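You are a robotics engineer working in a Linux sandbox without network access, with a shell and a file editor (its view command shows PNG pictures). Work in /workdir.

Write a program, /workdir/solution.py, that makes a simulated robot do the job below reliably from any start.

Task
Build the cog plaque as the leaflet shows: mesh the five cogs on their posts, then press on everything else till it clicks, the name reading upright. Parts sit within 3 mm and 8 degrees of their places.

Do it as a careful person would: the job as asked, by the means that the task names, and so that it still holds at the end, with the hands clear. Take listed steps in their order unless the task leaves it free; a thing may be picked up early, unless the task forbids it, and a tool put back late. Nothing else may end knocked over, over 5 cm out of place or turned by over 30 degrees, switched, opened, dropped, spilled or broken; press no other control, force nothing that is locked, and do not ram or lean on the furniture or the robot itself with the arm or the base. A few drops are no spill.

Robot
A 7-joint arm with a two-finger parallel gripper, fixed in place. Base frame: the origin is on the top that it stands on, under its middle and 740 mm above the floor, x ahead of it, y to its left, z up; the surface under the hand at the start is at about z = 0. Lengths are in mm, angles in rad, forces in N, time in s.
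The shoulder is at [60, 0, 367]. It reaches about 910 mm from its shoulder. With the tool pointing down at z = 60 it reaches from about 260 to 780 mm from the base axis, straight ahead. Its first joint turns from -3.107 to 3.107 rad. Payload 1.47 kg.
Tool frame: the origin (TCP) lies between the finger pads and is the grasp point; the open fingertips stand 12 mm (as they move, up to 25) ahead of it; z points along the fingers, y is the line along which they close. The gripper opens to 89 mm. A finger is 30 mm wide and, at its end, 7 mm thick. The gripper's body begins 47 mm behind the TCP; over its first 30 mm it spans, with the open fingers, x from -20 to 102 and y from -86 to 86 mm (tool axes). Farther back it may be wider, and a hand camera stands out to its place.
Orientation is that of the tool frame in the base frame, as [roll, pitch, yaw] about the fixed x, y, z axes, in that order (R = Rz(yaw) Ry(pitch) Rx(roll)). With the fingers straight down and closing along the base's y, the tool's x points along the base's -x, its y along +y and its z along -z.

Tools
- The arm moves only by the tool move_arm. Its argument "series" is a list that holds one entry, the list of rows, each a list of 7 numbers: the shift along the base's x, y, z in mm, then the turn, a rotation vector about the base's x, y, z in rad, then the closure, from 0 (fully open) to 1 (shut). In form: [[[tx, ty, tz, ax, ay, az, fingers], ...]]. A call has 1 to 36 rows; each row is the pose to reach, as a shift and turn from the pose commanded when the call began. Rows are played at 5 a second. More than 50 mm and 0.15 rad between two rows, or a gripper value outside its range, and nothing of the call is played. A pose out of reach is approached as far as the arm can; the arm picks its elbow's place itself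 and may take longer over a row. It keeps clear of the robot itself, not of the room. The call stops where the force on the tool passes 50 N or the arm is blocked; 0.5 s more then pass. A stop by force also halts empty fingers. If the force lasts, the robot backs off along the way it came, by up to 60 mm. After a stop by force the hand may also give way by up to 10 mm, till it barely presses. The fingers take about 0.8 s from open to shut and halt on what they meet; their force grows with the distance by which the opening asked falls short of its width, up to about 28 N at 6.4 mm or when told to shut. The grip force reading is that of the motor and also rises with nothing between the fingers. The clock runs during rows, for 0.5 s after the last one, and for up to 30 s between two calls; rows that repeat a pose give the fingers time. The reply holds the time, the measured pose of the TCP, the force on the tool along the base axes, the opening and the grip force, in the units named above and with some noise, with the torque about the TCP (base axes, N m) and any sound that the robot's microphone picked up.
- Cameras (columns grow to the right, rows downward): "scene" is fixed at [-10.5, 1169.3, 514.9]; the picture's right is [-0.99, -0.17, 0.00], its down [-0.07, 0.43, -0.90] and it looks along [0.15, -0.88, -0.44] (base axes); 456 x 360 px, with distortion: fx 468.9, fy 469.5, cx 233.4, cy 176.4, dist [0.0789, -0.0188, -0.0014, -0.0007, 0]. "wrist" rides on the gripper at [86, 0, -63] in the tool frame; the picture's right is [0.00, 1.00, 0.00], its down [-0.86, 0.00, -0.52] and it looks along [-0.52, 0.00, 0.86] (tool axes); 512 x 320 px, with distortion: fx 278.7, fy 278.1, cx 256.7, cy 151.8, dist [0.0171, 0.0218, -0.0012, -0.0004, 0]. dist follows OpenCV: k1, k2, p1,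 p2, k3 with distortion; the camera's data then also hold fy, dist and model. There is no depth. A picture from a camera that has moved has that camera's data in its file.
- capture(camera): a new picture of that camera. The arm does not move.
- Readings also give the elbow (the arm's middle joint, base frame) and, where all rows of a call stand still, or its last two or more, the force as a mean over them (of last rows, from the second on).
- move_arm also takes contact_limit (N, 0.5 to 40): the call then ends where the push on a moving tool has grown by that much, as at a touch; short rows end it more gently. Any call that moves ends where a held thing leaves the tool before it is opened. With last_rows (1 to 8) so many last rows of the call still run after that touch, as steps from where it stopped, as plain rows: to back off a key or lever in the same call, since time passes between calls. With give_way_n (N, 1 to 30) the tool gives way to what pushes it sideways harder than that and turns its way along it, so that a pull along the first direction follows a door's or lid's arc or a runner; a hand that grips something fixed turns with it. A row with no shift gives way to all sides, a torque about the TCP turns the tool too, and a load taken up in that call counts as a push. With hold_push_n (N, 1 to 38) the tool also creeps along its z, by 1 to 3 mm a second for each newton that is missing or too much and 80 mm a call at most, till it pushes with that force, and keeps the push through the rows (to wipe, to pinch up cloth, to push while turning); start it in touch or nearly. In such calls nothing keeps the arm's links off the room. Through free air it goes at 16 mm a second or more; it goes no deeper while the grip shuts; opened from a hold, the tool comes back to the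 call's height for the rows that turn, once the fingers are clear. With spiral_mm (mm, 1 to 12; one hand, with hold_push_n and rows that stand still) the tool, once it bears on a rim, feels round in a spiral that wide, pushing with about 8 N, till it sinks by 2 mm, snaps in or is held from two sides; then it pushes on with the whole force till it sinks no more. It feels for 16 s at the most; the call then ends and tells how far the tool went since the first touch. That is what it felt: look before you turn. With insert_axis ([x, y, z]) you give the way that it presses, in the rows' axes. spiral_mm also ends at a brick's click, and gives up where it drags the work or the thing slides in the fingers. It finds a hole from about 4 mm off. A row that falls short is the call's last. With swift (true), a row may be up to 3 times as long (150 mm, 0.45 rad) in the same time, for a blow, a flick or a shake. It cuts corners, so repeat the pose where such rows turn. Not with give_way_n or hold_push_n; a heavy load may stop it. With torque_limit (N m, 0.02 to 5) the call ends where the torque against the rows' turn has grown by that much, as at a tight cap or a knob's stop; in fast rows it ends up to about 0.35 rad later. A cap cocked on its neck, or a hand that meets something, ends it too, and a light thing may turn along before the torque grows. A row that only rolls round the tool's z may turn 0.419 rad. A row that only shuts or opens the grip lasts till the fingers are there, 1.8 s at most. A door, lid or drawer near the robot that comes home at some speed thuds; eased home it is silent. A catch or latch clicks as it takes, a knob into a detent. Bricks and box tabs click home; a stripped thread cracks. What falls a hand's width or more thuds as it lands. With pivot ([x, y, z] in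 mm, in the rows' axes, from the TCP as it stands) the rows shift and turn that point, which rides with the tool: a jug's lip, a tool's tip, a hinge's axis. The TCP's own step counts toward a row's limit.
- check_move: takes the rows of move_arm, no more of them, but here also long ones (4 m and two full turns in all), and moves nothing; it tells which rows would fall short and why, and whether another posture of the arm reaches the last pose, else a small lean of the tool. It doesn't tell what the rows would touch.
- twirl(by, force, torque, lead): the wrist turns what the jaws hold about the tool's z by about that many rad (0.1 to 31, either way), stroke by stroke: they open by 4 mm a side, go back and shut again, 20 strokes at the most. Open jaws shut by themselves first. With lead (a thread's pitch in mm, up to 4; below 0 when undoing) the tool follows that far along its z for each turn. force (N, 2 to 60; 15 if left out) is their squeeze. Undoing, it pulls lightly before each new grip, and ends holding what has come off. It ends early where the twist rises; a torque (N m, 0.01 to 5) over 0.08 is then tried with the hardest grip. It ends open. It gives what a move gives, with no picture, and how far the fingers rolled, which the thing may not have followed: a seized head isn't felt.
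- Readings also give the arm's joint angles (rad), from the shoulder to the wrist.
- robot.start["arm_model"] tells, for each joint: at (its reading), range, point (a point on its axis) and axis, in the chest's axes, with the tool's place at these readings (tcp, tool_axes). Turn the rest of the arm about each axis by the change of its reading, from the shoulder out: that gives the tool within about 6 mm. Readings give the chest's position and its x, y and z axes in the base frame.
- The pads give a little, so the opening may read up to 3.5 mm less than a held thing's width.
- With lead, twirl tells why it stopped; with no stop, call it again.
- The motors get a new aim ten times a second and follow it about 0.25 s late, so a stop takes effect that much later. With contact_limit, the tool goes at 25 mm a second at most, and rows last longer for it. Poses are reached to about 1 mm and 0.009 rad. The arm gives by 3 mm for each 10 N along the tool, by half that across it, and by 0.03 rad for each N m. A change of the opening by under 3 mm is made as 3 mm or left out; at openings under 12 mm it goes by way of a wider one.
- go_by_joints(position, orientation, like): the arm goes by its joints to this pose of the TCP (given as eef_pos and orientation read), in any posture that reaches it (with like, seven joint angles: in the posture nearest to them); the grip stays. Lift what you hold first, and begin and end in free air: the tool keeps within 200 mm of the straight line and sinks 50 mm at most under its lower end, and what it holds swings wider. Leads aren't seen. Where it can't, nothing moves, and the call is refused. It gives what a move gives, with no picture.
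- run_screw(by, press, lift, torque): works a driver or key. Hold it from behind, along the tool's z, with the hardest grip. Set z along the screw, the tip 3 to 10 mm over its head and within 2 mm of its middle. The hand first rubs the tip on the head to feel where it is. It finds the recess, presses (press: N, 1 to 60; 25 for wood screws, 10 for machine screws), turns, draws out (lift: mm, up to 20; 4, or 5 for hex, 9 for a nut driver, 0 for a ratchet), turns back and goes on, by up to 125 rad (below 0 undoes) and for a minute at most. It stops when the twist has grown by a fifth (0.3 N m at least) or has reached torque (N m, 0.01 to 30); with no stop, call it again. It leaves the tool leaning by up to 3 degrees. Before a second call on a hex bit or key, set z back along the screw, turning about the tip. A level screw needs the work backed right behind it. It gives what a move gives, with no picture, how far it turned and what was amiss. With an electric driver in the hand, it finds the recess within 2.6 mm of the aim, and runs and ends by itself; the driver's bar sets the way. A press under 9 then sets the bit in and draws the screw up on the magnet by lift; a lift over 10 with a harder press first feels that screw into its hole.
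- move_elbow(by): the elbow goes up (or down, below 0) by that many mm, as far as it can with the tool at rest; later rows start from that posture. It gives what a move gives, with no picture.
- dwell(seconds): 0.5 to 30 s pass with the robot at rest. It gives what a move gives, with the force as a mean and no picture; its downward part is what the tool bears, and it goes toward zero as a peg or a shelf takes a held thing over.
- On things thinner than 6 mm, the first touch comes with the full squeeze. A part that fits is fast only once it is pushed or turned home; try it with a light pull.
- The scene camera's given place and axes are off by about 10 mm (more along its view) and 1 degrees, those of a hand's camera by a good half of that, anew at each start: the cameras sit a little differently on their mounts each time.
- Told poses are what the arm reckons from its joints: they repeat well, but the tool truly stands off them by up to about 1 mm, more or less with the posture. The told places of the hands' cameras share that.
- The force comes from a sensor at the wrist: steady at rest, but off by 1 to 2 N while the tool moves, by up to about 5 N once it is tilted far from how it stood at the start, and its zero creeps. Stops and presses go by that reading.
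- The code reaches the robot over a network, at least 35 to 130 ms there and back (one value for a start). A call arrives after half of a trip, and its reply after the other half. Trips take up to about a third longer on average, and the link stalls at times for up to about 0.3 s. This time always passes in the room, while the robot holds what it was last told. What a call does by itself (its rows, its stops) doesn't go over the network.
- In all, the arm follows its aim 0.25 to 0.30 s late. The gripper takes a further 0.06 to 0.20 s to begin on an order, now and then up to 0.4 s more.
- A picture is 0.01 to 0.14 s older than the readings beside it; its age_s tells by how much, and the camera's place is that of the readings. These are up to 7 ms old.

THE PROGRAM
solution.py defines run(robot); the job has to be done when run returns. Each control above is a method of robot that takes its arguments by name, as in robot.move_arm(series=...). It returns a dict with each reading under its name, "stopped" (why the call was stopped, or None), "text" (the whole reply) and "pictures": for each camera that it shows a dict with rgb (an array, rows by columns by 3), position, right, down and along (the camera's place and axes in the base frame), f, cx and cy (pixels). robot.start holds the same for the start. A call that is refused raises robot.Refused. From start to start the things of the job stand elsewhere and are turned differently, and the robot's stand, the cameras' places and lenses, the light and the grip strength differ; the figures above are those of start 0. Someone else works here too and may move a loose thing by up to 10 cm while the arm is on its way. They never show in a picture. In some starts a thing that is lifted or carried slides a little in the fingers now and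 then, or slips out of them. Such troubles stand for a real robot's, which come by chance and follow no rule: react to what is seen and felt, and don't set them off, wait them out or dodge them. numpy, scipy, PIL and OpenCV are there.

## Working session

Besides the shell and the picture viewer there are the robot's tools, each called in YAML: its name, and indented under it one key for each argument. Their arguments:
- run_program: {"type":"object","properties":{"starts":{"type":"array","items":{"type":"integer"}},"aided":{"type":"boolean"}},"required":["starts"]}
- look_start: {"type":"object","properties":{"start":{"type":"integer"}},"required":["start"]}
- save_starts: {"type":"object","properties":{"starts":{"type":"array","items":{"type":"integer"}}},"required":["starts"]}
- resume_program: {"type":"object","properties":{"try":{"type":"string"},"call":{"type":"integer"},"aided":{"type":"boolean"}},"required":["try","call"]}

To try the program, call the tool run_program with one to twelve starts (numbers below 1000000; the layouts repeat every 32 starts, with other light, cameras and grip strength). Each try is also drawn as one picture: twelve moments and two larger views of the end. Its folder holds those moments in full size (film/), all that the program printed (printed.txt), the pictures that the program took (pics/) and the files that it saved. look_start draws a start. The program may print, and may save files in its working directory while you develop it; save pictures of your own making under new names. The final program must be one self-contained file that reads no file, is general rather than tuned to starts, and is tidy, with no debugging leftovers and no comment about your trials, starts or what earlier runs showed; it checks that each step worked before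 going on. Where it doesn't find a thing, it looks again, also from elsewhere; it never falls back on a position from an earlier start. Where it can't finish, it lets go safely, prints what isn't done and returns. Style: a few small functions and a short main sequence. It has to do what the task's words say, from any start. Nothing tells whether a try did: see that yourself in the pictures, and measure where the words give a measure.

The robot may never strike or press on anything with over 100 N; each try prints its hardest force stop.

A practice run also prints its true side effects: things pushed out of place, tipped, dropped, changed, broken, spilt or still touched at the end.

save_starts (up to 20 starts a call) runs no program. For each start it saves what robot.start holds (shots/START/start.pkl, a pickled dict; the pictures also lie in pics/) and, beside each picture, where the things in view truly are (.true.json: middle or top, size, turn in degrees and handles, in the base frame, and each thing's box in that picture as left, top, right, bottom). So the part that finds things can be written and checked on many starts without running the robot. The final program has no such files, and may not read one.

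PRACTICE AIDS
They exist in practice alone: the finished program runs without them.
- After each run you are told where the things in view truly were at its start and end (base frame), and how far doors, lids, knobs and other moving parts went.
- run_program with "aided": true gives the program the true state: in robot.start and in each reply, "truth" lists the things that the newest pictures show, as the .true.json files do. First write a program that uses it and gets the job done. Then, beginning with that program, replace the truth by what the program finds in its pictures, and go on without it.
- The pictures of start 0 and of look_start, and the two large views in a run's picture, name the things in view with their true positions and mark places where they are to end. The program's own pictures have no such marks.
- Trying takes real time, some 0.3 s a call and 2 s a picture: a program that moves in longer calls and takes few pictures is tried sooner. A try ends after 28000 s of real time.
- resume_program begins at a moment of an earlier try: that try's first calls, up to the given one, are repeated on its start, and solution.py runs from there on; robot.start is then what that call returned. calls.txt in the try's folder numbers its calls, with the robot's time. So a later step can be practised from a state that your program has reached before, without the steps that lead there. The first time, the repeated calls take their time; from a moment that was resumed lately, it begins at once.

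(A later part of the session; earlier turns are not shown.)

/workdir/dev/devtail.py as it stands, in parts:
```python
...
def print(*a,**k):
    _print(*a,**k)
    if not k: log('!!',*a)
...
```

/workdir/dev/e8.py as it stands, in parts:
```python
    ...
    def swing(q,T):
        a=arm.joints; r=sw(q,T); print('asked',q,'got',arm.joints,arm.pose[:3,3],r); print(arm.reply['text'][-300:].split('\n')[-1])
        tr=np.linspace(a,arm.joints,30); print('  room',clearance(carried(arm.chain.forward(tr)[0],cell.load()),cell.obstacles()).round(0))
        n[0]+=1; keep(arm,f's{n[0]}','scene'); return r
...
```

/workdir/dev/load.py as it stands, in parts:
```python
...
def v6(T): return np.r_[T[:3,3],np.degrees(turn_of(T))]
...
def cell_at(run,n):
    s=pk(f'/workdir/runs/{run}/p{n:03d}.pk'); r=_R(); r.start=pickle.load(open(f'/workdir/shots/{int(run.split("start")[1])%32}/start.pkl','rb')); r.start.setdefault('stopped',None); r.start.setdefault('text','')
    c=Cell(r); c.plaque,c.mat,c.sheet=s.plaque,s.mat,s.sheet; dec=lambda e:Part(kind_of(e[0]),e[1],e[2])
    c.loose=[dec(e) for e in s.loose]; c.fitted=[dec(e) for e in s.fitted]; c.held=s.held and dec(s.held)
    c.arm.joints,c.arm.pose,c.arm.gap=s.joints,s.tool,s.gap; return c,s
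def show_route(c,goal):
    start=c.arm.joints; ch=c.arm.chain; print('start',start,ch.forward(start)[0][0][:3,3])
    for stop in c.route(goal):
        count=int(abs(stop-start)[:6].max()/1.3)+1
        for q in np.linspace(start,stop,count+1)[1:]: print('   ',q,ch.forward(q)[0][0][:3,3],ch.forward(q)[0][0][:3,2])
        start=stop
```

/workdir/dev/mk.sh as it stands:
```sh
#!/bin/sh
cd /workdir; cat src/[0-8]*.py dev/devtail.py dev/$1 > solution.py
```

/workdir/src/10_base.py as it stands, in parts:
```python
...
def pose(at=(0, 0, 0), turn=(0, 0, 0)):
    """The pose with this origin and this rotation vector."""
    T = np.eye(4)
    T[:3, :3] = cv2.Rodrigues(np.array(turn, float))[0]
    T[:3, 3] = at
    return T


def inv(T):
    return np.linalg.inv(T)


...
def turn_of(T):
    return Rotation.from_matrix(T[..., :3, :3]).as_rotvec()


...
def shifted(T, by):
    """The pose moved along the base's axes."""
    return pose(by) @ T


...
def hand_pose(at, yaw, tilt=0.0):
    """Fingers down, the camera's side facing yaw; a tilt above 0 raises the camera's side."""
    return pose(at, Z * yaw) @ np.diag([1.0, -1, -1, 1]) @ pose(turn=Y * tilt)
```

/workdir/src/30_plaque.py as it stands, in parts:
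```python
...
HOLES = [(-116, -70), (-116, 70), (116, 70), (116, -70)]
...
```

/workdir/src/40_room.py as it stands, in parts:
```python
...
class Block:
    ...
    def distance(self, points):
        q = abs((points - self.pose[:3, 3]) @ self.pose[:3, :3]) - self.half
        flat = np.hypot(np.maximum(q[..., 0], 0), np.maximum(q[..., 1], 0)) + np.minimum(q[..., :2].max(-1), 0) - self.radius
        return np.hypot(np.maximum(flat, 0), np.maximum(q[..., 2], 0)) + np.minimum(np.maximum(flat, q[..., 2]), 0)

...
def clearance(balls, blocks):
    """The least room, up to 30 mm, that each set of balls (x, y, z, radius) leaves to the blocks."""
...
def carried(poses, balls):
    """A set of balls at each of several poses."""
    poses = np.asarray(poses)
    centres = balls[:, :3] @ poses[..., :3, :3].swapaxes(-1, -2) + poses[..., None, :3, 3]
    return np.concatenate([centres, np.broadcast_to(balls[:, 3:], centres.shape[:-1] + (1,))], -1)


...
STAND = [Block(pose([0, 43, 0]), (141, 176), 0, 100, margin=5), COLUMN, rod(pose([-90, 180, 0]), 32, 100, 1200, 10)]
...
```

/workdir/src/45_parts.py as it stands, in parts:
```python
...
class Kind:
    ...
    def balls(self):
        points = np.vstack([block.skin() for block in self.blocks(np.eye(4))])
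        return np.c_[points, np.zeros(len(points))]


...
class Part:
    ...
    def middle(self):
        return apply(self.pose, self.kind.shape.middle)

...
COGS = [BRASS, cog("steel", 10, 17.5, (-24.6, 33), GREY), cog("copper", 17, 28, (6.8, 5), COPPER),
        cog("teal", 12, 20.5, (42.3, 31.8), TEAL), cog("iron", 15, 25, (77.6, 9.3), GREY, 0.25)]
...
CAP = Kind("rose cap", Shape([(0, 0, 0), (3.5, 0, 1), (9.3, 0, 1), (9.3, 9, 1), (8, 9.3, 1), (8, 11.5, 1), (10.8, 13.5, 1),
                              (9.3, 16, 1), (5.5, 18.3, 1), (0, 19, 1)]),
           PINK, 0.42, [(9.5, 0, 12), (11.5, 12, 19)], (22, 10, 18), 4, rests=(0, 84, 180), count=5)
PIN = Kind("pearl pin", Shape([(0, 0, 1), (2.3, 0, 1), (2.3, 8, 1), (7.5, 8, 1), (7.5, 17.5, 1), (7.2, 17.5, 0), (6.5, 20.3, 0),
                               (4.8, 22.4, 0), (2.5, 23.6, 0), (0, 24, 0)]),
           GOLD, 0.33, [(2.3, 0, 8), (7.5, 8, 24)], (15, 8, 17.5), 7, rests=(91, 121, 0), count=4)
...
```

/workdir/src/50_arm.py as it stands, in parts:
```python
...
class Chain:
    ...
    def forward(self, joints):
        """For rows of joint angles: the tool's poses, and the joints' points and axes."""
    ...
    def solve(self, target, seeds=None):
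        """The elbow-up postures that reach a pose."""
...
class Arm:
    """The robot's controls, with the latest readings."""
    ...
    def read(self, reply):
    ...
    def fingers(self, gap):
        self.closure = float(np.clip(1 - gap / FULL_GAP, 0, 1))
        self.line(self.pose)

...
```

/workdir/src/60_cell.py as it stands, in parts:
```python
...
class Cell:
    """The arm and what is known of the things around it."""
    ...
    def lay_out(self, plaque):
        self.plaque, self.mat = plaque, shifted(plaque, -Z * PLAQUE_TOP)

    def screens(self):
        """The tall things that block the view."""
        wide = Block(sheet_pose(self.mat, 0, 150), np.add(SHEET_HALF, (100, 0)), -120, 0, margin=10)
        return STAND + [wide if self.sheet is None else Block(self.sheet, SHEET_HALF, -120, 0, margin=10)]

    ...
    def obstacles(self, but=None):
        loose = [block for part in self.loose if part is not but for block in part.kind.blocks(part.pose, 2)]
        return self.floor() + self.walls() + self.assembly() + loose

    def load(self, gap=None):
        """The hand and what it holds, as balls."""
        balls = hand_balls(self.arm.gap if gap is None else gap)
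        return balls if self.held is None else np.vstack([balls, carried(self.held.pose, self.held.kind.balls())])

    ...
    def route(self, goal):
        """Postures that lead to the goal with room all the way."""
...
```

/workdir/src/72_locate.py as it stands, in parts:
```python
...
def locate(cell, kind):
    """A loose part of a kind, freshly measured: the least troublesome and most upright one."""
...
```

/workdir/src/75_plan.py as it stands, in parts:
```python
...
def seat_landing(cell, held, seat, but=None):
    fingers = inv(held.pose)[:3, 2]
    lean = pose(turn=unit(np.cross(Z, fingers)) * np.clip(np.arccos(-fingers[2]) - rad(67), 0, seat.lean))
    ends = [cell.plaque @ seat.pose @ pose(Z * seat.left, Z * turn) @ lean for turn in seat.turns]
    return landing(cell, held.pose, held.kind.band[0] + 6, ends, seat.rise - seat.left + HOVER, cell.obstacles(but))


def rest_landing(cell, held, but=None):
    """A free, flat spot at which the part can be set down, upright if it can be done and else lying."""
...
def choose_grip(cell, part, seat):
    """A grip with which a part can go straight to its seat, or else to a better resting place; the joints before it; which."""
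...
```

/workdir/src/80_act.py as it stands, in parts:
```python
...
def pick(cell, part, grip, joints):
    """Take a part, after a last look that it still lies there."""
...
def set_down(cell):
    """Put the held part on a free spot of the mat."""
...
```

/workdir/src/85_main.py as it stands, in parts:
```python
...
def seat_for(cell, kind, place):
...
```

View /workdir/pics/r2.png

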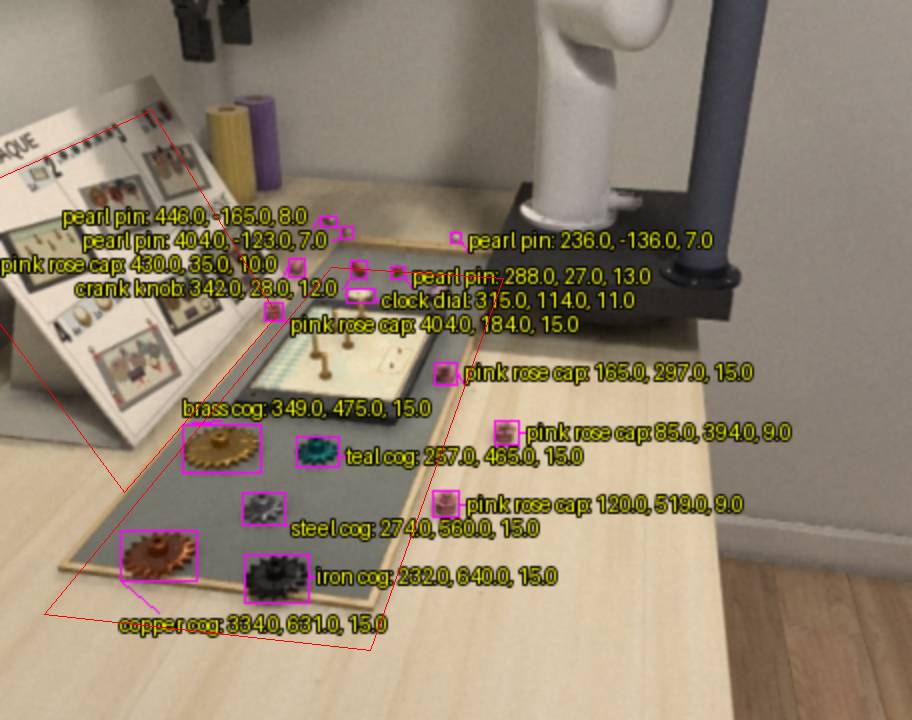

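```bash
cd /workdir && cat > /tmp/r3.py <<'E'
exec(open('/workdir/dev/load.py').read())
c,s=cell_at('013_start0',67); ch=c.arm.chain
part=[p for p in c.loose if p.kind is CAP and p.middle[0]>420][0]
seat=seat_for(c,CAP,COGS[3].post)
grip,j,direct=choose_grip(c,part,seat); print(grip.key,direct)
T=shifted(part.pose@grip.pose,Z*35); c.arm.joints=c.arm.chain.solve(T,s.joints)[0]; c.arm.gap=22.9
c.loose.remove(part); c.held=Part(CAP,inv(grip.pose))
end,goal=rest_landing(c,c.held); R=c.route(goal); print(R); print(v6(end),v6(c.held.pose))
tr=np.linspace(R[0],R[1],12)
print(clearance(carried(ch.forward(tr)[0],c.load()),c.obstacles()))
print(clearance(carried(ch.forward(tr)[0],c.load()),c.screens()[-1:]))
print([round((c.screens()[-1].distance(b[:,:3])-b[:,3]).min()) for b in carried(ch.forward(tr)[0],c.load())])
print(len(c.load()))
E
python3 /tmp/r3.py; grep -n "def route" -A42 src/60_cell.py
```

```text
(np.float64(1.2043341780528836), np.float64(-1.405795965520762)) False
[array([-0.06,  0.26,  0.01,  1.88,  0.26,  1.28, -0.14]), array([ 1.13,  0.54,  0.  ,  1.87, -0.  ,  1.1 ,  0.  ]), array([ 1.13,  0.8 ,  0.  ,  1.61, -0.  ,  1.1 ,  0.  ])]
[275.44 456.57  16.77 -59.72  70.32  38.11] [ -1.07   0.    27.06 139.99  19.6   96.22]
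[-68.23 -56.15 -43.97 -31.7  -34.29 -34.71 -13.39  12.38  30.    30.    30.    30.  ]
[ 11.29   2.05   5.14 -13.12 -34.29 -34.71 -13.39  12.38  30.    30.    30.    30.  ]
[21, 12, 15, -3, -24, -25, -3, 22, 52, 86, 123, 166]
197
71:    def route(self, goal):
72-        """Postures that lead to the goal with room all the way."""
73-        chain, blocks, load = self.arm.chain, self.obstacles(), self.load()
74-        things = [block for block in blocks if block is not COLUMN]
75-
76-        def roomy(balls, things, wanted):
77-            rooms = clearance(balls, things)
78-            way = np.r_[0, np.cumsum(np.linalg.norm(np.diff(balls[:, 0, :3], axis=0), axis=1))]
79-            return (rooms > np.minimum(wanted, np.minimum(rooms[0] + 0.1 * way, rooms[-1] + 0.1 * (way[-1] - way)) - 1.5)).all()
80-
81-        def free(a, b):
82-            track = np.linspace(a, b, int(abs(b - a).max() / 0.04) + 3)
83-            return roomy(carried(chain.forward(track)[0], load), blocks, 22) and roomy(chain.balls(track), things, 6)
84-
85-        def raised(joints):
86-            T = chain.forward(joints)[0][0]
87-            inward = -unit((T[:3, 3] - chain.points[0]) * [1, 1, 0])
88-            found = [chain.solve(shifted(T, Z * up + inward * back), joints)
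89-                     for up, back in ((50, 0), (60, 50), (120, 0), (120, 80), (120, -80), (200, 0), (200, -100))]
90-            return [[]] + [[q[0]] for q in found if len(q) and free(joints, q[0])]
91-
92-        start = self.arm.joints
93-        if free(start, goal):
94-            return [goal]
95-        ways = sorted(((a, b) for a in raised(start) for b in raised(goal)), key=lambda way: len(way[0] + way[1]))
96-        over = [[]] + [[q] for up in (200, 260) for yaw in YAWS[::6]
97-                       for q in chain.solve(hand_pose(apply(self.mat, [0, -40, up]), yaw))[:1]]
98-        for middle in over:
99-            for first, last in ways:
100-                stops = [([start] + first)[-1]] + middle + [(last + [goal])[0]]
101-                if all(free(a, b) for a, b in zip(stops, stops[1:])):
102-                    return first + middle + last + [goal]
103-        raise Trouble("there is no free way")
104-
105-    def travel(self, target, goal):
106-        """Bring the hand to a pose, in the given posture."""
107-        arm, start = self.arm, self.arm.joints
108-        for stop in self.route(goal):
109-            count = int(abs(stop - start)[:6].max() / 1.3) + 1
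110-            for joints in np.linspace(start, stop, count + 1)[1:]:
111-                last = np.allclose(joints, goal)
112-                try:
113-                    stopped = arm.swing(joints, target if last else arm.chain.forward(joints)[0][0])
```

```bash
cd /workdir && cat > dev/e9.py <<'E'
def run(robot):
    arm=Arm(robot); np.set_printoptions(precision=2)
    def go(q,tag=''):
        q=np.array(q,float); t=arm.reply['t']; a=arm.joints
        try: r=arm.swing(q,arm.chain.forward(q)[0][0]); print(tag,q,'ok',arm.joints-q,round(arm.reply['t']-t,1),'dq',abs(q-a).max().round(2),r)
        except robot.Refused as e: print(tag,q,'REFUSED')
    arm.fingers(20)
    A=[0.52,0.39,-0.04,2.38,0.1,0.55,2.96]; A0=[0.52,0.1,0,2.38,0.1,0.55,2.96]; B=[0.87,-0.08,0,2.89,-0.05,0.06,0.06]; C=[0.89,0.17,0,2.87,0.06,-0.16,-0.02]
    go([0.52,0.0,0,2.38,0.1,0.55,0]); go(A0); go(A); go(B,'A-B'); go((np.array(A)+B)/2,'half'); go(B,'B'); go(C,'C'); go(B)
    D=[1.27,0.5,0.03,1.86,-0.03,0.72,0.01]; E=[0.73,0.23,0.01,2.36,0.83,0.95,-1.31]; F=[0.18,-0.22,0,2.87,1.69,1.17,-2.63]; G=[-0.17,0.4,0,2.73,1.62,1.27,2.83]
    go(D); go(E); go(F,'F'); go(G,'G')
    go(F[:6]+[-1]); go(F[:6]+[1]); go(F[:6]+[2.83]); go(G,'G')
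    go(F[:6]+[2.83])
    H=[0.3,-0.2,0,2.3,0,0.9]
    go(H+[2.8]); go(H+[-2.8],'5.6'); go(H+[-2.8+0],'again');go(H+[0]); go(H+[-2.8]); go(H+[1.0],'3.8'); go(H+[-2.0],'3.0')
E
sh dev/mk.sh e9.py
```

```text
(no output)
```

run_program:
  starts: [0]

```text
start 0: the program ran to its end; ended at 79 s after 25 calls; force stops 0; side effects: none; picture: runs/014_start0/film.png
truly, at the start (base frame, mm): brass cog middle [349.0, 475.0, 15.0], turned -90.0 degrees; steel cog middle [274.0, 560.0, 15.0], turned -67.0 degrees; copper cog middle [334.0, 631.0, 15.0], turned 71.0 degrees; teal cog middle [257.0, 465.0, 15.0], turned -21.0 degrees; iron cog middle [232.0, 640.0, 15.0], turned 32.0 degrees; pink rose cap middle [165.0, 297.0, 15.0], turned -69.0 degrees; pink rose cap middle [404.0, 184.0, 15.0], turned 96.0 degrees; pink rose cap middle [120.0, 519.0, 9.0], turned -38.0 degrees; pink rose cap middle [430.0, 35.0, 10.0], turned -68.0 degrees; pink rose cap middle [85.0, 394.0, 9.0], turned 113.0 degrees; pearl pin middle [236.0, -136.0, 7.0], turned 9.0 degrees; pearl pin middle [288.0, 27.0, 13.0], turned -113.0 degrees; pearl pin middle [446.0, -165.0, 8.0], turned 96.0 degrees; pearl pin middle [404.0, -123.0, 7.0], turned -142.0 degrees; crank knob middle [342.0, 28.0, 12.0], turned -56.0 degrees; clock dial middle [315.0, 114.0, 11.0], turned 0.0 degrees
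truly, at the end (base frame, mm): brass cog middle [349.0, 475.0, 15.0], turned -90.0 degrees; steel cog middle [274.0, 560.0, 15.0], turned -67.0 degrees; copper cog middle [334.0, 631.0, 15.0], turned 71.0 degrees; teal cog middle [257.0, 465.0, 15.0], turned -21.0 degrees; iron cog middle [232.0, 640.0, 15.0], turned 32.0 degrees; pink rose cap middle [165.0, 297.0, 15.0], turned -69.0 degrees; pink rose cap middle [404.0, 184.0, 15.0], turned 96.0 degrees; pink rose cap middle [120.0, 519.0, 9.0], turned -38.0 degrees; pink rose cap middle [430.0, 35.0, 10.0], turned -68.0 degrees; pink rose cap middle [85.0, 394.0, 9.0], turned 113.0 degrees; pearl pin middle [236.0, -136.0, 7.0], turned 9.0 degrees; pearl pin middle [288.0, 27.0, 13.0], turned -113.0 degrees; pearl pin middle [446.0, -165.0, 8.0], turned 96.0 degrees; pearl pin middle [404.0, -123.0, 7.0], turned -142.0 degrees; crank knob middle [342.0, 28.0, 12.0], turned -56.0 degrees; clock dial middle [315.0, 114.0, 11.0], turned 0.0 degrees
 ] ok [ 0.04 -0.   -0.04  0.   -0.   -0.    0.  ] 3.7 dq 2.54 None
 [0.52 0.1  0.   2.38 0.1  0.55 2.96] ok [ 0.09  0.   -0.09 -0.    0.02  0.   -0.02] 4.2 dq 2.96 None
 [ 0.52  0.39 -0.04  2.38  0.1   0.55  2.96] ok [ 0.01  0.   -0.01 -0.    0.    0.   -0.  ] 1.2 dq 0.29 None
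A-B [ 0.87 -0.08  0.    2.89 -0.05  0.06  0.06] ok [-0.09  0.    0.1  -0.    0.04  0.   -0.03] 4.1 dq 2.9 None
half [ 0.7   0.15 -0.02  2.63  0.03  0.31  1.51] ok [-0.01  0.    0.   -0.   -0.02 -0.    0.01] 2.6 dq 1.48 None
B [ 0.87 -0.08  0.    2.89 -0.05  0.06  0.06] ok [-0.12 -0.    0.14  0.    0.1   0.   -0.08] 2.5 dq 1.46 None
C [ 0.89  0.17  0.    2.87  0.06 -0.16 -0.02] ok [ 0.03 -0.   -0.03 -0.   -0.02 -0.    0.01] 1.2 dq 0.25 None
 [ 0.87 -0.08  0.    2.89 -0.05  0.06  0.06] ok [ 0.04 -0.   -0.04  0.    0.01  0.01 -0.01] 1.2 dq 0.25 None
 [ 1.27  0.5   0.03  1.86 -0.03  0.72  0.01] ok [-0.02  0.    0.02 -0.01 -0.01  0.01  0.01] 2.0 dq 1.03 None
 [ 0.73  0.23  0.01  2.36  0.83  0.95 -1.31] ok [-0.02 -0.    0.02  0.   -0.   -0.01  0.01] 2.4 dq 1.33 None
F [ 0.18 -0.22  0.    2.87  1.69  1.17 -2.63] ok [ 0. -0.  0. -0. -0. -0.  0.] 2.3 dq 1.33 None
G [-0.17  0.4   0.    2.73  1.62  1.27  2.83] ok [ 0. -0. -0. -0. -0.  0.  0.] 7.0 dq 5.46 None
 [ 0.18 -0.22  0.    2.87  1.69  1.17 -1.  ] ok [-0.03  0.01  0.03 -0.   -0.    0.01  0.  ] 5.1 dq 3.83 None
 [ 0.18 -0.22  0.    2.87  1.69  1.17  1.  ] ok [-0.01  0.    0.01  0.    0.    0.   -0.  ] 3.1 dq 2.0 None
 [ 0.18 -0.22  0.    2.87  1.69  1.17  2.83] ok [ 0.02 -0.   -0.01  0.    0.   -0.   -0.  ] 3.0 dq 1.83 None
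G [-0.17  0.4   0.    2.73  1.62  1.27  2.83] ok [-0.    0.01  0.   -0.    0.    0.   -0.  ] 1.6 dq 0.62 None
 [ 0.18 -0.22  0.    2.87  1.69  1.17  2.83] ok [-0.  0.  0. -0.  0.  0.  0.] 1.7 dq 0.63 None
 [ 0.3 -0.2  0.   2.3  0.   0.9  2.8] ok [-0.04 -0.    0.04  0.    0.02 -0.   -0.02] 2.7 dq 1.69 None
5.6 [ 0.3 -0.2  0.   2.3  0.   0.9 -2.8] ok [ 0.05 -0.   -0.05  0.   -0.01  0.    0.01] 7.1 dq 5.58 None
again [ 0.3 -0.2  0.   2.3  0.   0.9 -2.8] ok [ 0.05 -0.   -0.05  0.   -0.01  0.    0.01] 0.9 dq 0.05 None
 [ 0.3 -0.2  0.   2.3  0.   0.9  0. ] ok [-0.05 -0.    0.05  0.    0.01 -0.   -0.01] 4.0 dq 2.79 None
 [ 0.3 -0.2  0.   2.3  0.   0.9 -2.8] ok [ 0.04  0.   -0.04 -0.   -0.01  0.    0.01] 4.0 dq 2.79 None
3.8 [ 0.3 -0.2  0.   2.3  0.   0.9  1. ] ok [-0.06 -0.    0.06  0.    0.02  0.   -0.01] 5.3 dq 3.79 None
3.0 [ 0.3 -0.2  0.   2.3  0.   0.9 -2. ] ok [ 0.04 -0.   -0.04  0.   -0.01  0.    0.01] 4.2 dq 2.99 None
```

```bash
cd /workdir && awk '($2>=902 && $2<=917) || ($2>=940 && $2<=948)|| ($2>=975 && $2<=989) || ($2>=629 && $2<=642)' runs/013_start0/calls.txt | tr '\n' ';'; head -3 runs/013_start0/calls.txt; cat > /tmp/r1.py <<'E'
exec(open('/workdir/dev/load.py').read())
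for n in (121,125,131,137):
    c,s=cell_at('013_start0',n); k=PIN
    part=min([p for p in c.loose if p.kind is k],key=lambda p:np.linalg.norm(p.middle-s.tool[:3,3]))
    seat=seat_for(c,k,HOLES[2])
    grip,j,direct=choose_grip(c,part,seat); print(n,grip.key,direct)
    T=shifted(part.pose@grip.pose,Z*35); c.arm.joints=c.arm.chain.solve(T,s.joints)[0]; c.arm.gap=k.band[0]
    c.loose.remove(part); c.held=Part(k,inv(grip.pose))
    end,goal=seat_landing(c,c.held,seat); show_route(c,goal)
    T,p,a=c.arm.chain.forward(goal); print(p[0].round(0).tolist(), clearance(c.arm.chain.balls(goal)[0][:,None],STAND))
E
python3 /tmp/r1.py
```

```text
376 629.5 s move_arm;377 630.8 s move_arm;378 633.4 s go_by_joints;379 639.5 s move_arm;380 640.5 s move_arm;381 642.0 s move_arm;540 902.7 s move_arm;541 904.0 s move_arm;542 906.9 s go_by_joints;543 909.1 s go_by_joints;544 911.4 s go_by_joints;545 914.0 s go_by_joints;546 916.3 s go_by_joints;547 916.4 s capture;564 940.6 s move_arm;565 941.9 s move_arm;566 944.8 s go_by_joints;567 946.5 s go_by_joints;568 947.6 s go_by_joints;569 947.8 s capture;589 975.2 s move_arm;590 976.5 s move_arm;591 980.1 s go_by_joints;592 982.5 s go_by_joints;593 985.0 s go_by_joints;594 987.4 s go_by_joints;595 987.5 s capture;596 988.5 s move_arm;1 0.1 s capture
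2 2.1 s move_arm
3 8.2 s go_by_joints
121 (np.float64(1.4660765716752369), np.float64(-2.1805325419689083)) True
start [-0.83  0.17 -0.04  2.89 -1.99  0.05 -0.69] [ 233.61 -120.65   61.05]
    [-0.49  0.04 -0.03  2.88 -0.77  0.42 -1.34] [ 263.97 -144.1    85.88] [-0.22 -0.2  -0.95]
    [-0.16 -0.09 -0.01  2.87  0.46  0.8  -1.98] [260.53  21.01 118.68] [-0.3   0.38 -0.88]
    [ 0.18 -0.22  0.    2.87  1.69  1.17 -2.63] [337.19 249.13 263.5 ] [ 0.11  0.95 -0.29]
    [-0.17  0.71  0.    2.73  1.61  1.27  2.83] [262.84 182.26  63.5 ] [ 0.11  0.95 -0.29]
[[60.0, -0.0, 367.0], [60.0, -0.0, 367.0], [249.0, -32.0, 589.0], [288.0, -39.0, 555.0], [261.0, -34.0, 205.0], [261.0, -34.0, 205.0], [246.0, 40.0, 107.0]] [30. 30. 30. 30. 30. 30. 30. 30. 30. 30.]
125 (np.float64(1.4660765716752369), np.float64(-2.1805325419689083)) True
start [0.38 0.08 0.02 2.98 1.45 0.1  0.69] [269.91  34.56  67.08]
    [ 0.18 -0.23  0.    2.88  1.7   1.16 -2.63] [336.98 249.19 263.5 ] [ 0.12  0.95 -0.29]
    [-0.17  0.71  0.    2.74  1.63  1.28  2.82] [262.67 182.28  63.5 ] [ 0.12  0.95 -0.29]
[[60.0, -0.0, 367.0], [60.0, -0.0, 367.0], [249.0, -32.0, 589.0], [288.0, -39.0, 555.0], [259.0, -34.0, 205.0], [259.0, -34.0, 205.0], [244.0, 40.0, 107.0]] [30. 30. 30. 30. 30. 30. 30. 30. 30. 30.]
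131 (np.float64(1.4660765716752369), np.float64(-2.1805325419689083)) True
start [ 1.27  0.69  0.03  1.86 -0.03  0.72  0.01] [203.47 509.18  67.09]
    [ 0.73  0.23  0.01  2.36  0.83  0.95 -1.31] [263.5  341.38 157.09] [-0.53  0.34 -0.78]
    [ 0.18 -0.22  0.    2.87  1.69  1.17 -2.63] [337.13 249.15 263.5 ] [ 0.12  0.95 -0.29]
    [-0.17  0.71  0.    2.73  1.62  1.27  2.83] [262.79 182.26  63.5 ] [ 0.12  0.95 -0.29]
[[60.0, -0.0, 367.0], [60.0, -0.0, 367.0], [249.0, -32.0, 589.0], [288.0, -39.0, 555.0], [260.0, -34.0, 205.0], [260.0, -34.0, 205.0], [246.0, 40.0, 107.0]] [30. 30. 30. 30. 30. 30. 30. 30. 30. 30.]
137 (np.float64(1.4660765716752369), np.float64(-2.1805325419689083)) True
start [ 1.28  0.68  0.02  1.86 -0.02  0.72 -0.  ] [203.25 507.72  67.08]
    [ 0.73  0.23  0.01  2.37  0.83  0.94 -1.32] [263.21 340.63 156.75] [-0.53  0.34 -0.78]
    [ 0.18 -0.22  0.    2.87  1.69  1.17 -2.63] [337.15 249.14 263.5 ] [ 0.11  0.95 -0.29]
    [-0.17  0.71  0.    2.73  1.62  1.27  2.83] [262.81 182.26  63.5 ] [ 0.11  0.95 -0.29]
[[60.0, -0.0, 367.0], [60.0, -0.0, 367.0], [249.0, -32.0, 589.0], [288.0, -39.0, 555.0], [261.0, -34.0, 205.0], [261.0, -34.0, 205.0], [246.0, 40.0, 107.0]] [30. 30. 30. 30. 30. 30. 30. 30. 30. 30.]
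```

```bash
cd /workdir && cat > dev/e9.py <<'E'
def run(robot):
    arm=Arm(robot); np.set_printoptions(precision=2)
    def go(q,tag=''):
        q=np.array(q,float); t=arm.reply['t']; a=arm.joints; T=arm.chain.forward(q)[0][0]
        try: r=arm.swing(q,T); print(tag,q,'ok',abs(arm.joints-q).max().round(2),round(arm.reply['t']-t,1),'dq',abs(q-a).max().round(2),r)
        except robot.Refused as e:
            print(tag,q,'REFUSED')
            try: print('     ',robot.check_move(series=[[[*map(float,np.r_[T[:3,3]-arm.pose[:3,3],turn_of(T@inv(arm.pose))]),0.7]]])['text'][:400])
            except Exception as e: print(e)
    arm.fingers(20)
    F=np.array([0.18,-0.22,0,2.87,1.69,1.17,-2.63]); G=np.array([-0.17,0.71,0,2.73,1.62,1.27,2.83]); G1=G.copy(); G1[1]=0.55
    go([0.5,-0.2,0,2.3,0.8,1.1,-2.6]); go(F); go(G,'F-G'); go(G1,'G1'); go(G,'G'); go(G1)
    go(F[:6].tolist()+[2.83])
    go([0.5,-0.1,0,2.5,0,0.5,0])
    for T in [hand_pose((-73,457,90),y) for y in (1.8,0,3.1)]+[hand_pose((0,300,100),1.8),hand_pose((160,280,110),1.0),hand_pose((160,280,110),4.0),hand_pose((200,100,110),0),hand_pose((200,100,110),3)]:
        q=arm.chain.solve(T)
        if len(q): go(q[np.argmin(abs(q-arm.joints).sum(1)+3*(q[:,5]<0))],str(T[:3,3]))
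E
sh dev/mk.sh e9.py
```

```text
(no output)
```

run_program:
  starts: [0]

```text
start 0: the program ran to its end; ended at 40 s after 15 calls; force stops 0; side effects: none; picture: runs/015_start0/film.png
truly, at the start (base frame, mm): brass cog middle [349.0, 475.0, 15.0], turned -90.0 degrees; steel cog middle [274.0, 560.0, 15.0], turned -67.0 degrees; copper cog middle [334.0, 631.0, 15.0], turned 71.0 degrees; teal cog middle [257.0, 465.0, 15.0], turned -21.0 degrees; iron cog middle [232.0, 640.0, 15.0], turned 32.0 degrees; pink rose cap middle [165.0, 297.0, 15.0], turned -69.0 degrees; pink rose cap middle [404.0, 184.0, 15.0], turned 96.0 degrees; pink rose cap middle [120.0, 519.0, 9.0], turned -38.0 degrees; pink rose cap middle [430.0, 35.0, 10.0], turned -68.0 degrees; pink rose cap middle [85.0, 394.0, 9.0], turned 113.0 degrees; pearl pin middle [236.0, -136.0, 7.0], turned 9.0 degrees; pearl pin middle [288.0, 27.0, 13.0], turned -113.0 degrees; pearl pin middle [446.0, -165.0, 8.0], turned 96.0 degrees; pearl pin middle [404.0, -123.0, 7.0], turned -142.0 degrees; crank knob middle [342.0, 28.0, 12.0], turned -56.0 degrees; clock dial middle [315.0, 114.0, 11.0], turned 0.0 degrees
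truly, at the end (base frame, mm): brass cog middle [349.0, 475.0, 15.0], turned -90.0 degrees; steel cog middle [274.0, 560.0, 15.0], turned -67.0 degrees; copper cog middle [334.0, 631.0, 15.0], turned 71.0 degrees; teal cog middle [257.0, 465.0, 15.0], turned -21.0 degrees; iron cog middle [232.0, 640.0, 15.0], turned 32.0 degrees; pink rose cap middle [165.0, 297.0, 15.0], turned -69.0 degrees; pink rose cap middle [404.0, 184.0, 15.0], turned 96.0 degrees; pink rose cap middle [120.0, 519.0, 9.0], turned -38.0 degrees; pink rose cap middle [430.0, 35.0, 10.0], turned -68.0 degrees; pink rose cap middle [85.0, 394.0, 9.0], turned 113.0 degrees; pearl pin middle [291.0, 25.0, 14.0], turned -25.0 degrees; pearl pin middle [446.0, -165.0, 8.0], turned 96.0 degrees; pearl pin middle [404.0, -123.0, 7.0], turned -142.0 degrees; crank knob middle [341.0, 27.0, 12.0], turned -140.0 degrees; clock dial middle [315.0, 114.0, 11.0], turned 0.0 degrees; name plate middle [219.0, 75.0, 11.0], turned -90.0 degrees
 [ 0.5 -0.2  0.   2.3  0.8  1.1 -2.6] ok 0.01 1.8 dq 0.82 None
 [ 0.18 -0.22  0.    2.87  1.69  1.17 -2.63] ok 0.02 1.9 dq 0.89 None
F-G [-0.17  0.71  0.    2.73  1.62  1.27  2.83] ok 0.02 6.9 dq 5.46 None
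G1 [-0.17  0.55  0.    2.73  1.62  1.27  2.83] ok 0.01 1.1 dq 0.15 None
G [-0.17  0.71  0.    2.73  1.62  1.27  2.83] ok 0.01 1.2 dq 0.16 None
 [-0.17  0.55  0.    2.73  1.62  1.27  2.83] ok 0.01 1.1 dq 0.16 None
 [ 0.18 -0.22  0.    2.87  1.69  1.17  2.83] ok 0.0 1.7 dq 0.77 None
 [ 0.5 -0.1  0.   2.5  0.   0.5  0. ] ok 0.13 4.0 dq 2.83 None
[-73. 457.  90.] [ 1.85  0.45  0.    2.22 -0.    0.47  0.05] ok 0.04 2.6 dq 1.48 None
[-73. 457.  90.] [ 1.85  0.46  0.    2.22 -0.    0.47  1.85] ok 0.01 2.8 dq 1.77 None
[-73. 457.  90.] [ 1.85  0.46  0.    2.22 -0.    0.47 -1.25] ok 0.05 4.4 dq 3.11 None
[  0. 300. 100.] [ 1.77  0.05  0.    2.83 -0.    0.26 -0.03] ok 0.01 2.2 dq 1.18 None
[160. 280. 110.] [ 1.23 -0.02  0.    2.86 -0.    0.3   0.23] ok 0.24 2.2 dq 0.55 None
[160. 280. 110.] [ 1.23 -0.02  0.    2.86 -0.    0.3  -2.77] ok 0.22 4.3 dq 3.02 None
```

```bash
cd /workdir && cat dev/st0.txt > dev/e9.py; cat >> dev/e9.py <<'E'
def run(robot):
    cell=Cell(robot); arm=cell.arm; cell.lay_out(PL); cell.sheet=SH; arm.mount=MOUNT; cell.white=WHITE; np.set_printoptions(precision=2)
    cell.loose=[Part(CAP,pose([405.7,184.3,5.5]))]
    part=locate(cell,CAP); seat=seat_for(cell,CAP,COGS[2].post)
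    grip,j,d=choose_grip(cell,part,seat); pick(cell,part,grip,j); print('held',arm.joints)
    def go(q,tag=''):
        q=np.array(q,float); t=arm.reply['t']; a=arm.joints; T=arm.chain.forward(q)[0][0]
        try: r=arm.swing(q,T); print(tag,q,'ok',abs(arm.joints-q).max().round(2),round(arm.reply['t']-t,1),'dq',abs(q-a).max().round(2),r); return True
        except robot.Refused as e: print(tag,q,'REFUSED',e)
    A=[0.52,0.2,-0.04,2.38,0.1,0.55,2.96]; B=[0.87,-0.08,0,2.89,-0.05,0.06,0.06]
    F=np.array([0.18,-0.22,0,2.87,1.69,1.17,-2.63]); G=np.array([-0.17,0.6,0,2.73,1.62,1.27,2.83])
    go(A); go(B,'A-B'); go(B[:6]+[1.5]); go(B); go([0.5,-0.2,0,2.5,0.8,1.1,-1.3]); go(F); go(G,'F-G')
    H=[0.3,-0.2,0,2.3,0,0.9]
    go(H+[0]); go(H+[2.8]); go(H+[-2.8],'5.6'); go(H+[0]); go(H+[-2.8]); go(H+[1.0],'3.8'); go(H+[-2.0],'3.0')
    set_down(cell)
E
sh dev/mk.sh e9.py
```

```text
(no output)
```

run_program:
  starts: [0]

```text
start 0: the program ran to its end; ended at 85 s after 37 calls; force stops 0; side effects: none; picture: runs/016_start0/film.png
truly, at the start (base frame, mm): brass cog middle [349.0, 475.0, 15.0], turned -90.0 degrees; steel cog middle [274.0, 560.0, 15.0], turned -67.0 degrees; copper cog middle [334.0, 631.0, 15.0], turned 71.0 degrees; teal cog middle [257.0, 465.0, 15.0], turned -21.0 degrees; iron cog middle [232.0, 640.0, 15.0], turned 32.0 degrees; pink rose cap middle [165.0, 297.0, 15.0], turned -69.0 degrees; pink rose cap middle [404.0, 184.0, 15.0], turned 96.0 degrees; pink rose cap middle [120.0, 519.0, 9.0], turned -38.0 degrees; pink rose cap middle [430.0, 35.0, 10.0], turned -68.0 degrees; pink rose cap middle [85.0, 394.0, 9.0], turned 113.0 degrees; pearl pin middle [236.0, -136.0, 7.0], turned 9.0 degrees; pearl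 pin middle [288.0, 27.0, 13.0], turned -113.0 degrees; pearl pin middle [446.0, -165.0, 8.0], turned 96.0 degrees; pearl pin middle [404.0, -123.0, 7.0], turned -142.0 degrees; crank knob middle [342.0, 28.0, 12.0], turned -56.0 degrees; clock dial middle [315.0, 114.0, 11.0], turned 0.0 degrees
truly, at the end (base frame, mm): brass cog middle [349.0, 475.0, 15.0], turned -90.0 degrees; steel cog middle [274.0, 560.0, 15.0], turned -67.0 degrees; copper cog middle [334.0, 631.0, 15.0], turned 71.0 degrees; teal cog middle [257.0, 465.0, 15.0], turned -21.0 degrees; iron cog middle [232.0, 640.0, 15.0], turned 32.0 degrees; pink rose cap middle [165.0, 297.0, 15.0], turned -69.0 degrees; pink rose cap middle [199.0, 466.0, 15.0], turned -17.0 degrees; pink rose cap middle [120.0, 519.0, 9.0], turned -38.0 degrees; pink rose cap middle [430.0, 35.0, 10.0], turned -68.0 degrees; pink rose cap middle [85.0, 394.0, 9.0], turned 113.0 degrees; pearl pin middle [236.0, -136.0, 7.0], turned 9.0 degrees; pearl pin middle [446.0, -165.0, 8.0], turned 96.0 degrees; name plate middle [219.0, 75.0, 11.0], turned -90.0 degrees; slate plaque middle [279.0, 275.0, 27.0], turned -90.0 degrees; cog project board middle [279.0, 275.0, 9.0], turned -90.0 degrees; cog plaque leaflet middle [529.0, 275.0, 133.0], turned -90.0 degrees
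held [ 0.32  0.34  0.15  2.5  -0.1   0.37 -2.8 ]
 [ 0.52  0.2  -0.04  2.38  0.1   0.55  2.96] ok 0.05 7.3 dq 5.76 None
A-B [ 0.87 -0.08  0.    2.89 -0.05  0.06  0.06] ok 0.08 4.1 dq 2.88 None
 [ 0.87 -0.08  0.    2.89 -0.05  0.06  1.5 ] ok 0.06 2.5 dq 1.37 None
 [ 0.87 -0.08  0.    2.89 -0.05  0.06  0.06] ok 0.03 2.5 dq 1.39 None
 [ 0.5 -0.2  0.   2.5  0.8  1.1 -1.3] REFUSED it found no way there; nothing moved
 [ 0.18 -0.22  0.    2.87  1.69  1.17 -2.63] REFUSED it found no way there; nothing moved
F-G [-0.17  0.6   0.    2.73  1.62  1.27  2.83] REFUSED it found no way there; nothing moved
 [ 0.3 -0.2  0.   2.3  0.   0.9  0. ] ok 0.0 2.4 dq 0.84 None
 [ 0.3 -0.2  0.   2.3  0.   0.9  2.8] ok 0.04 3.9 dq 2.8 None
5.6 [ 0.3 -0.2  0.   2.3  0.   0.9 -2.8] ok 0.01 7.2 dq 5.59 None
 [ 0.3 -0.2  0.   2.3  0.   0.9  0. ] ok 0.02 4.0 dq 2.79 None
 [ 0.3 -0.2  0.   2.3  0.   0.9 -2.8] ok 0.06 4.0 dq 2.8 None
3.8 [ 0.3 -0.2  0.   2.3  0.   0.9  1. ] ok 0.08 5.1 dq 3.79 None
3.0 [ 0.3 -0.2  0.   2.3  0.   0.9 -2. ] ok 0.03 4.2 dq 2.98 None
```

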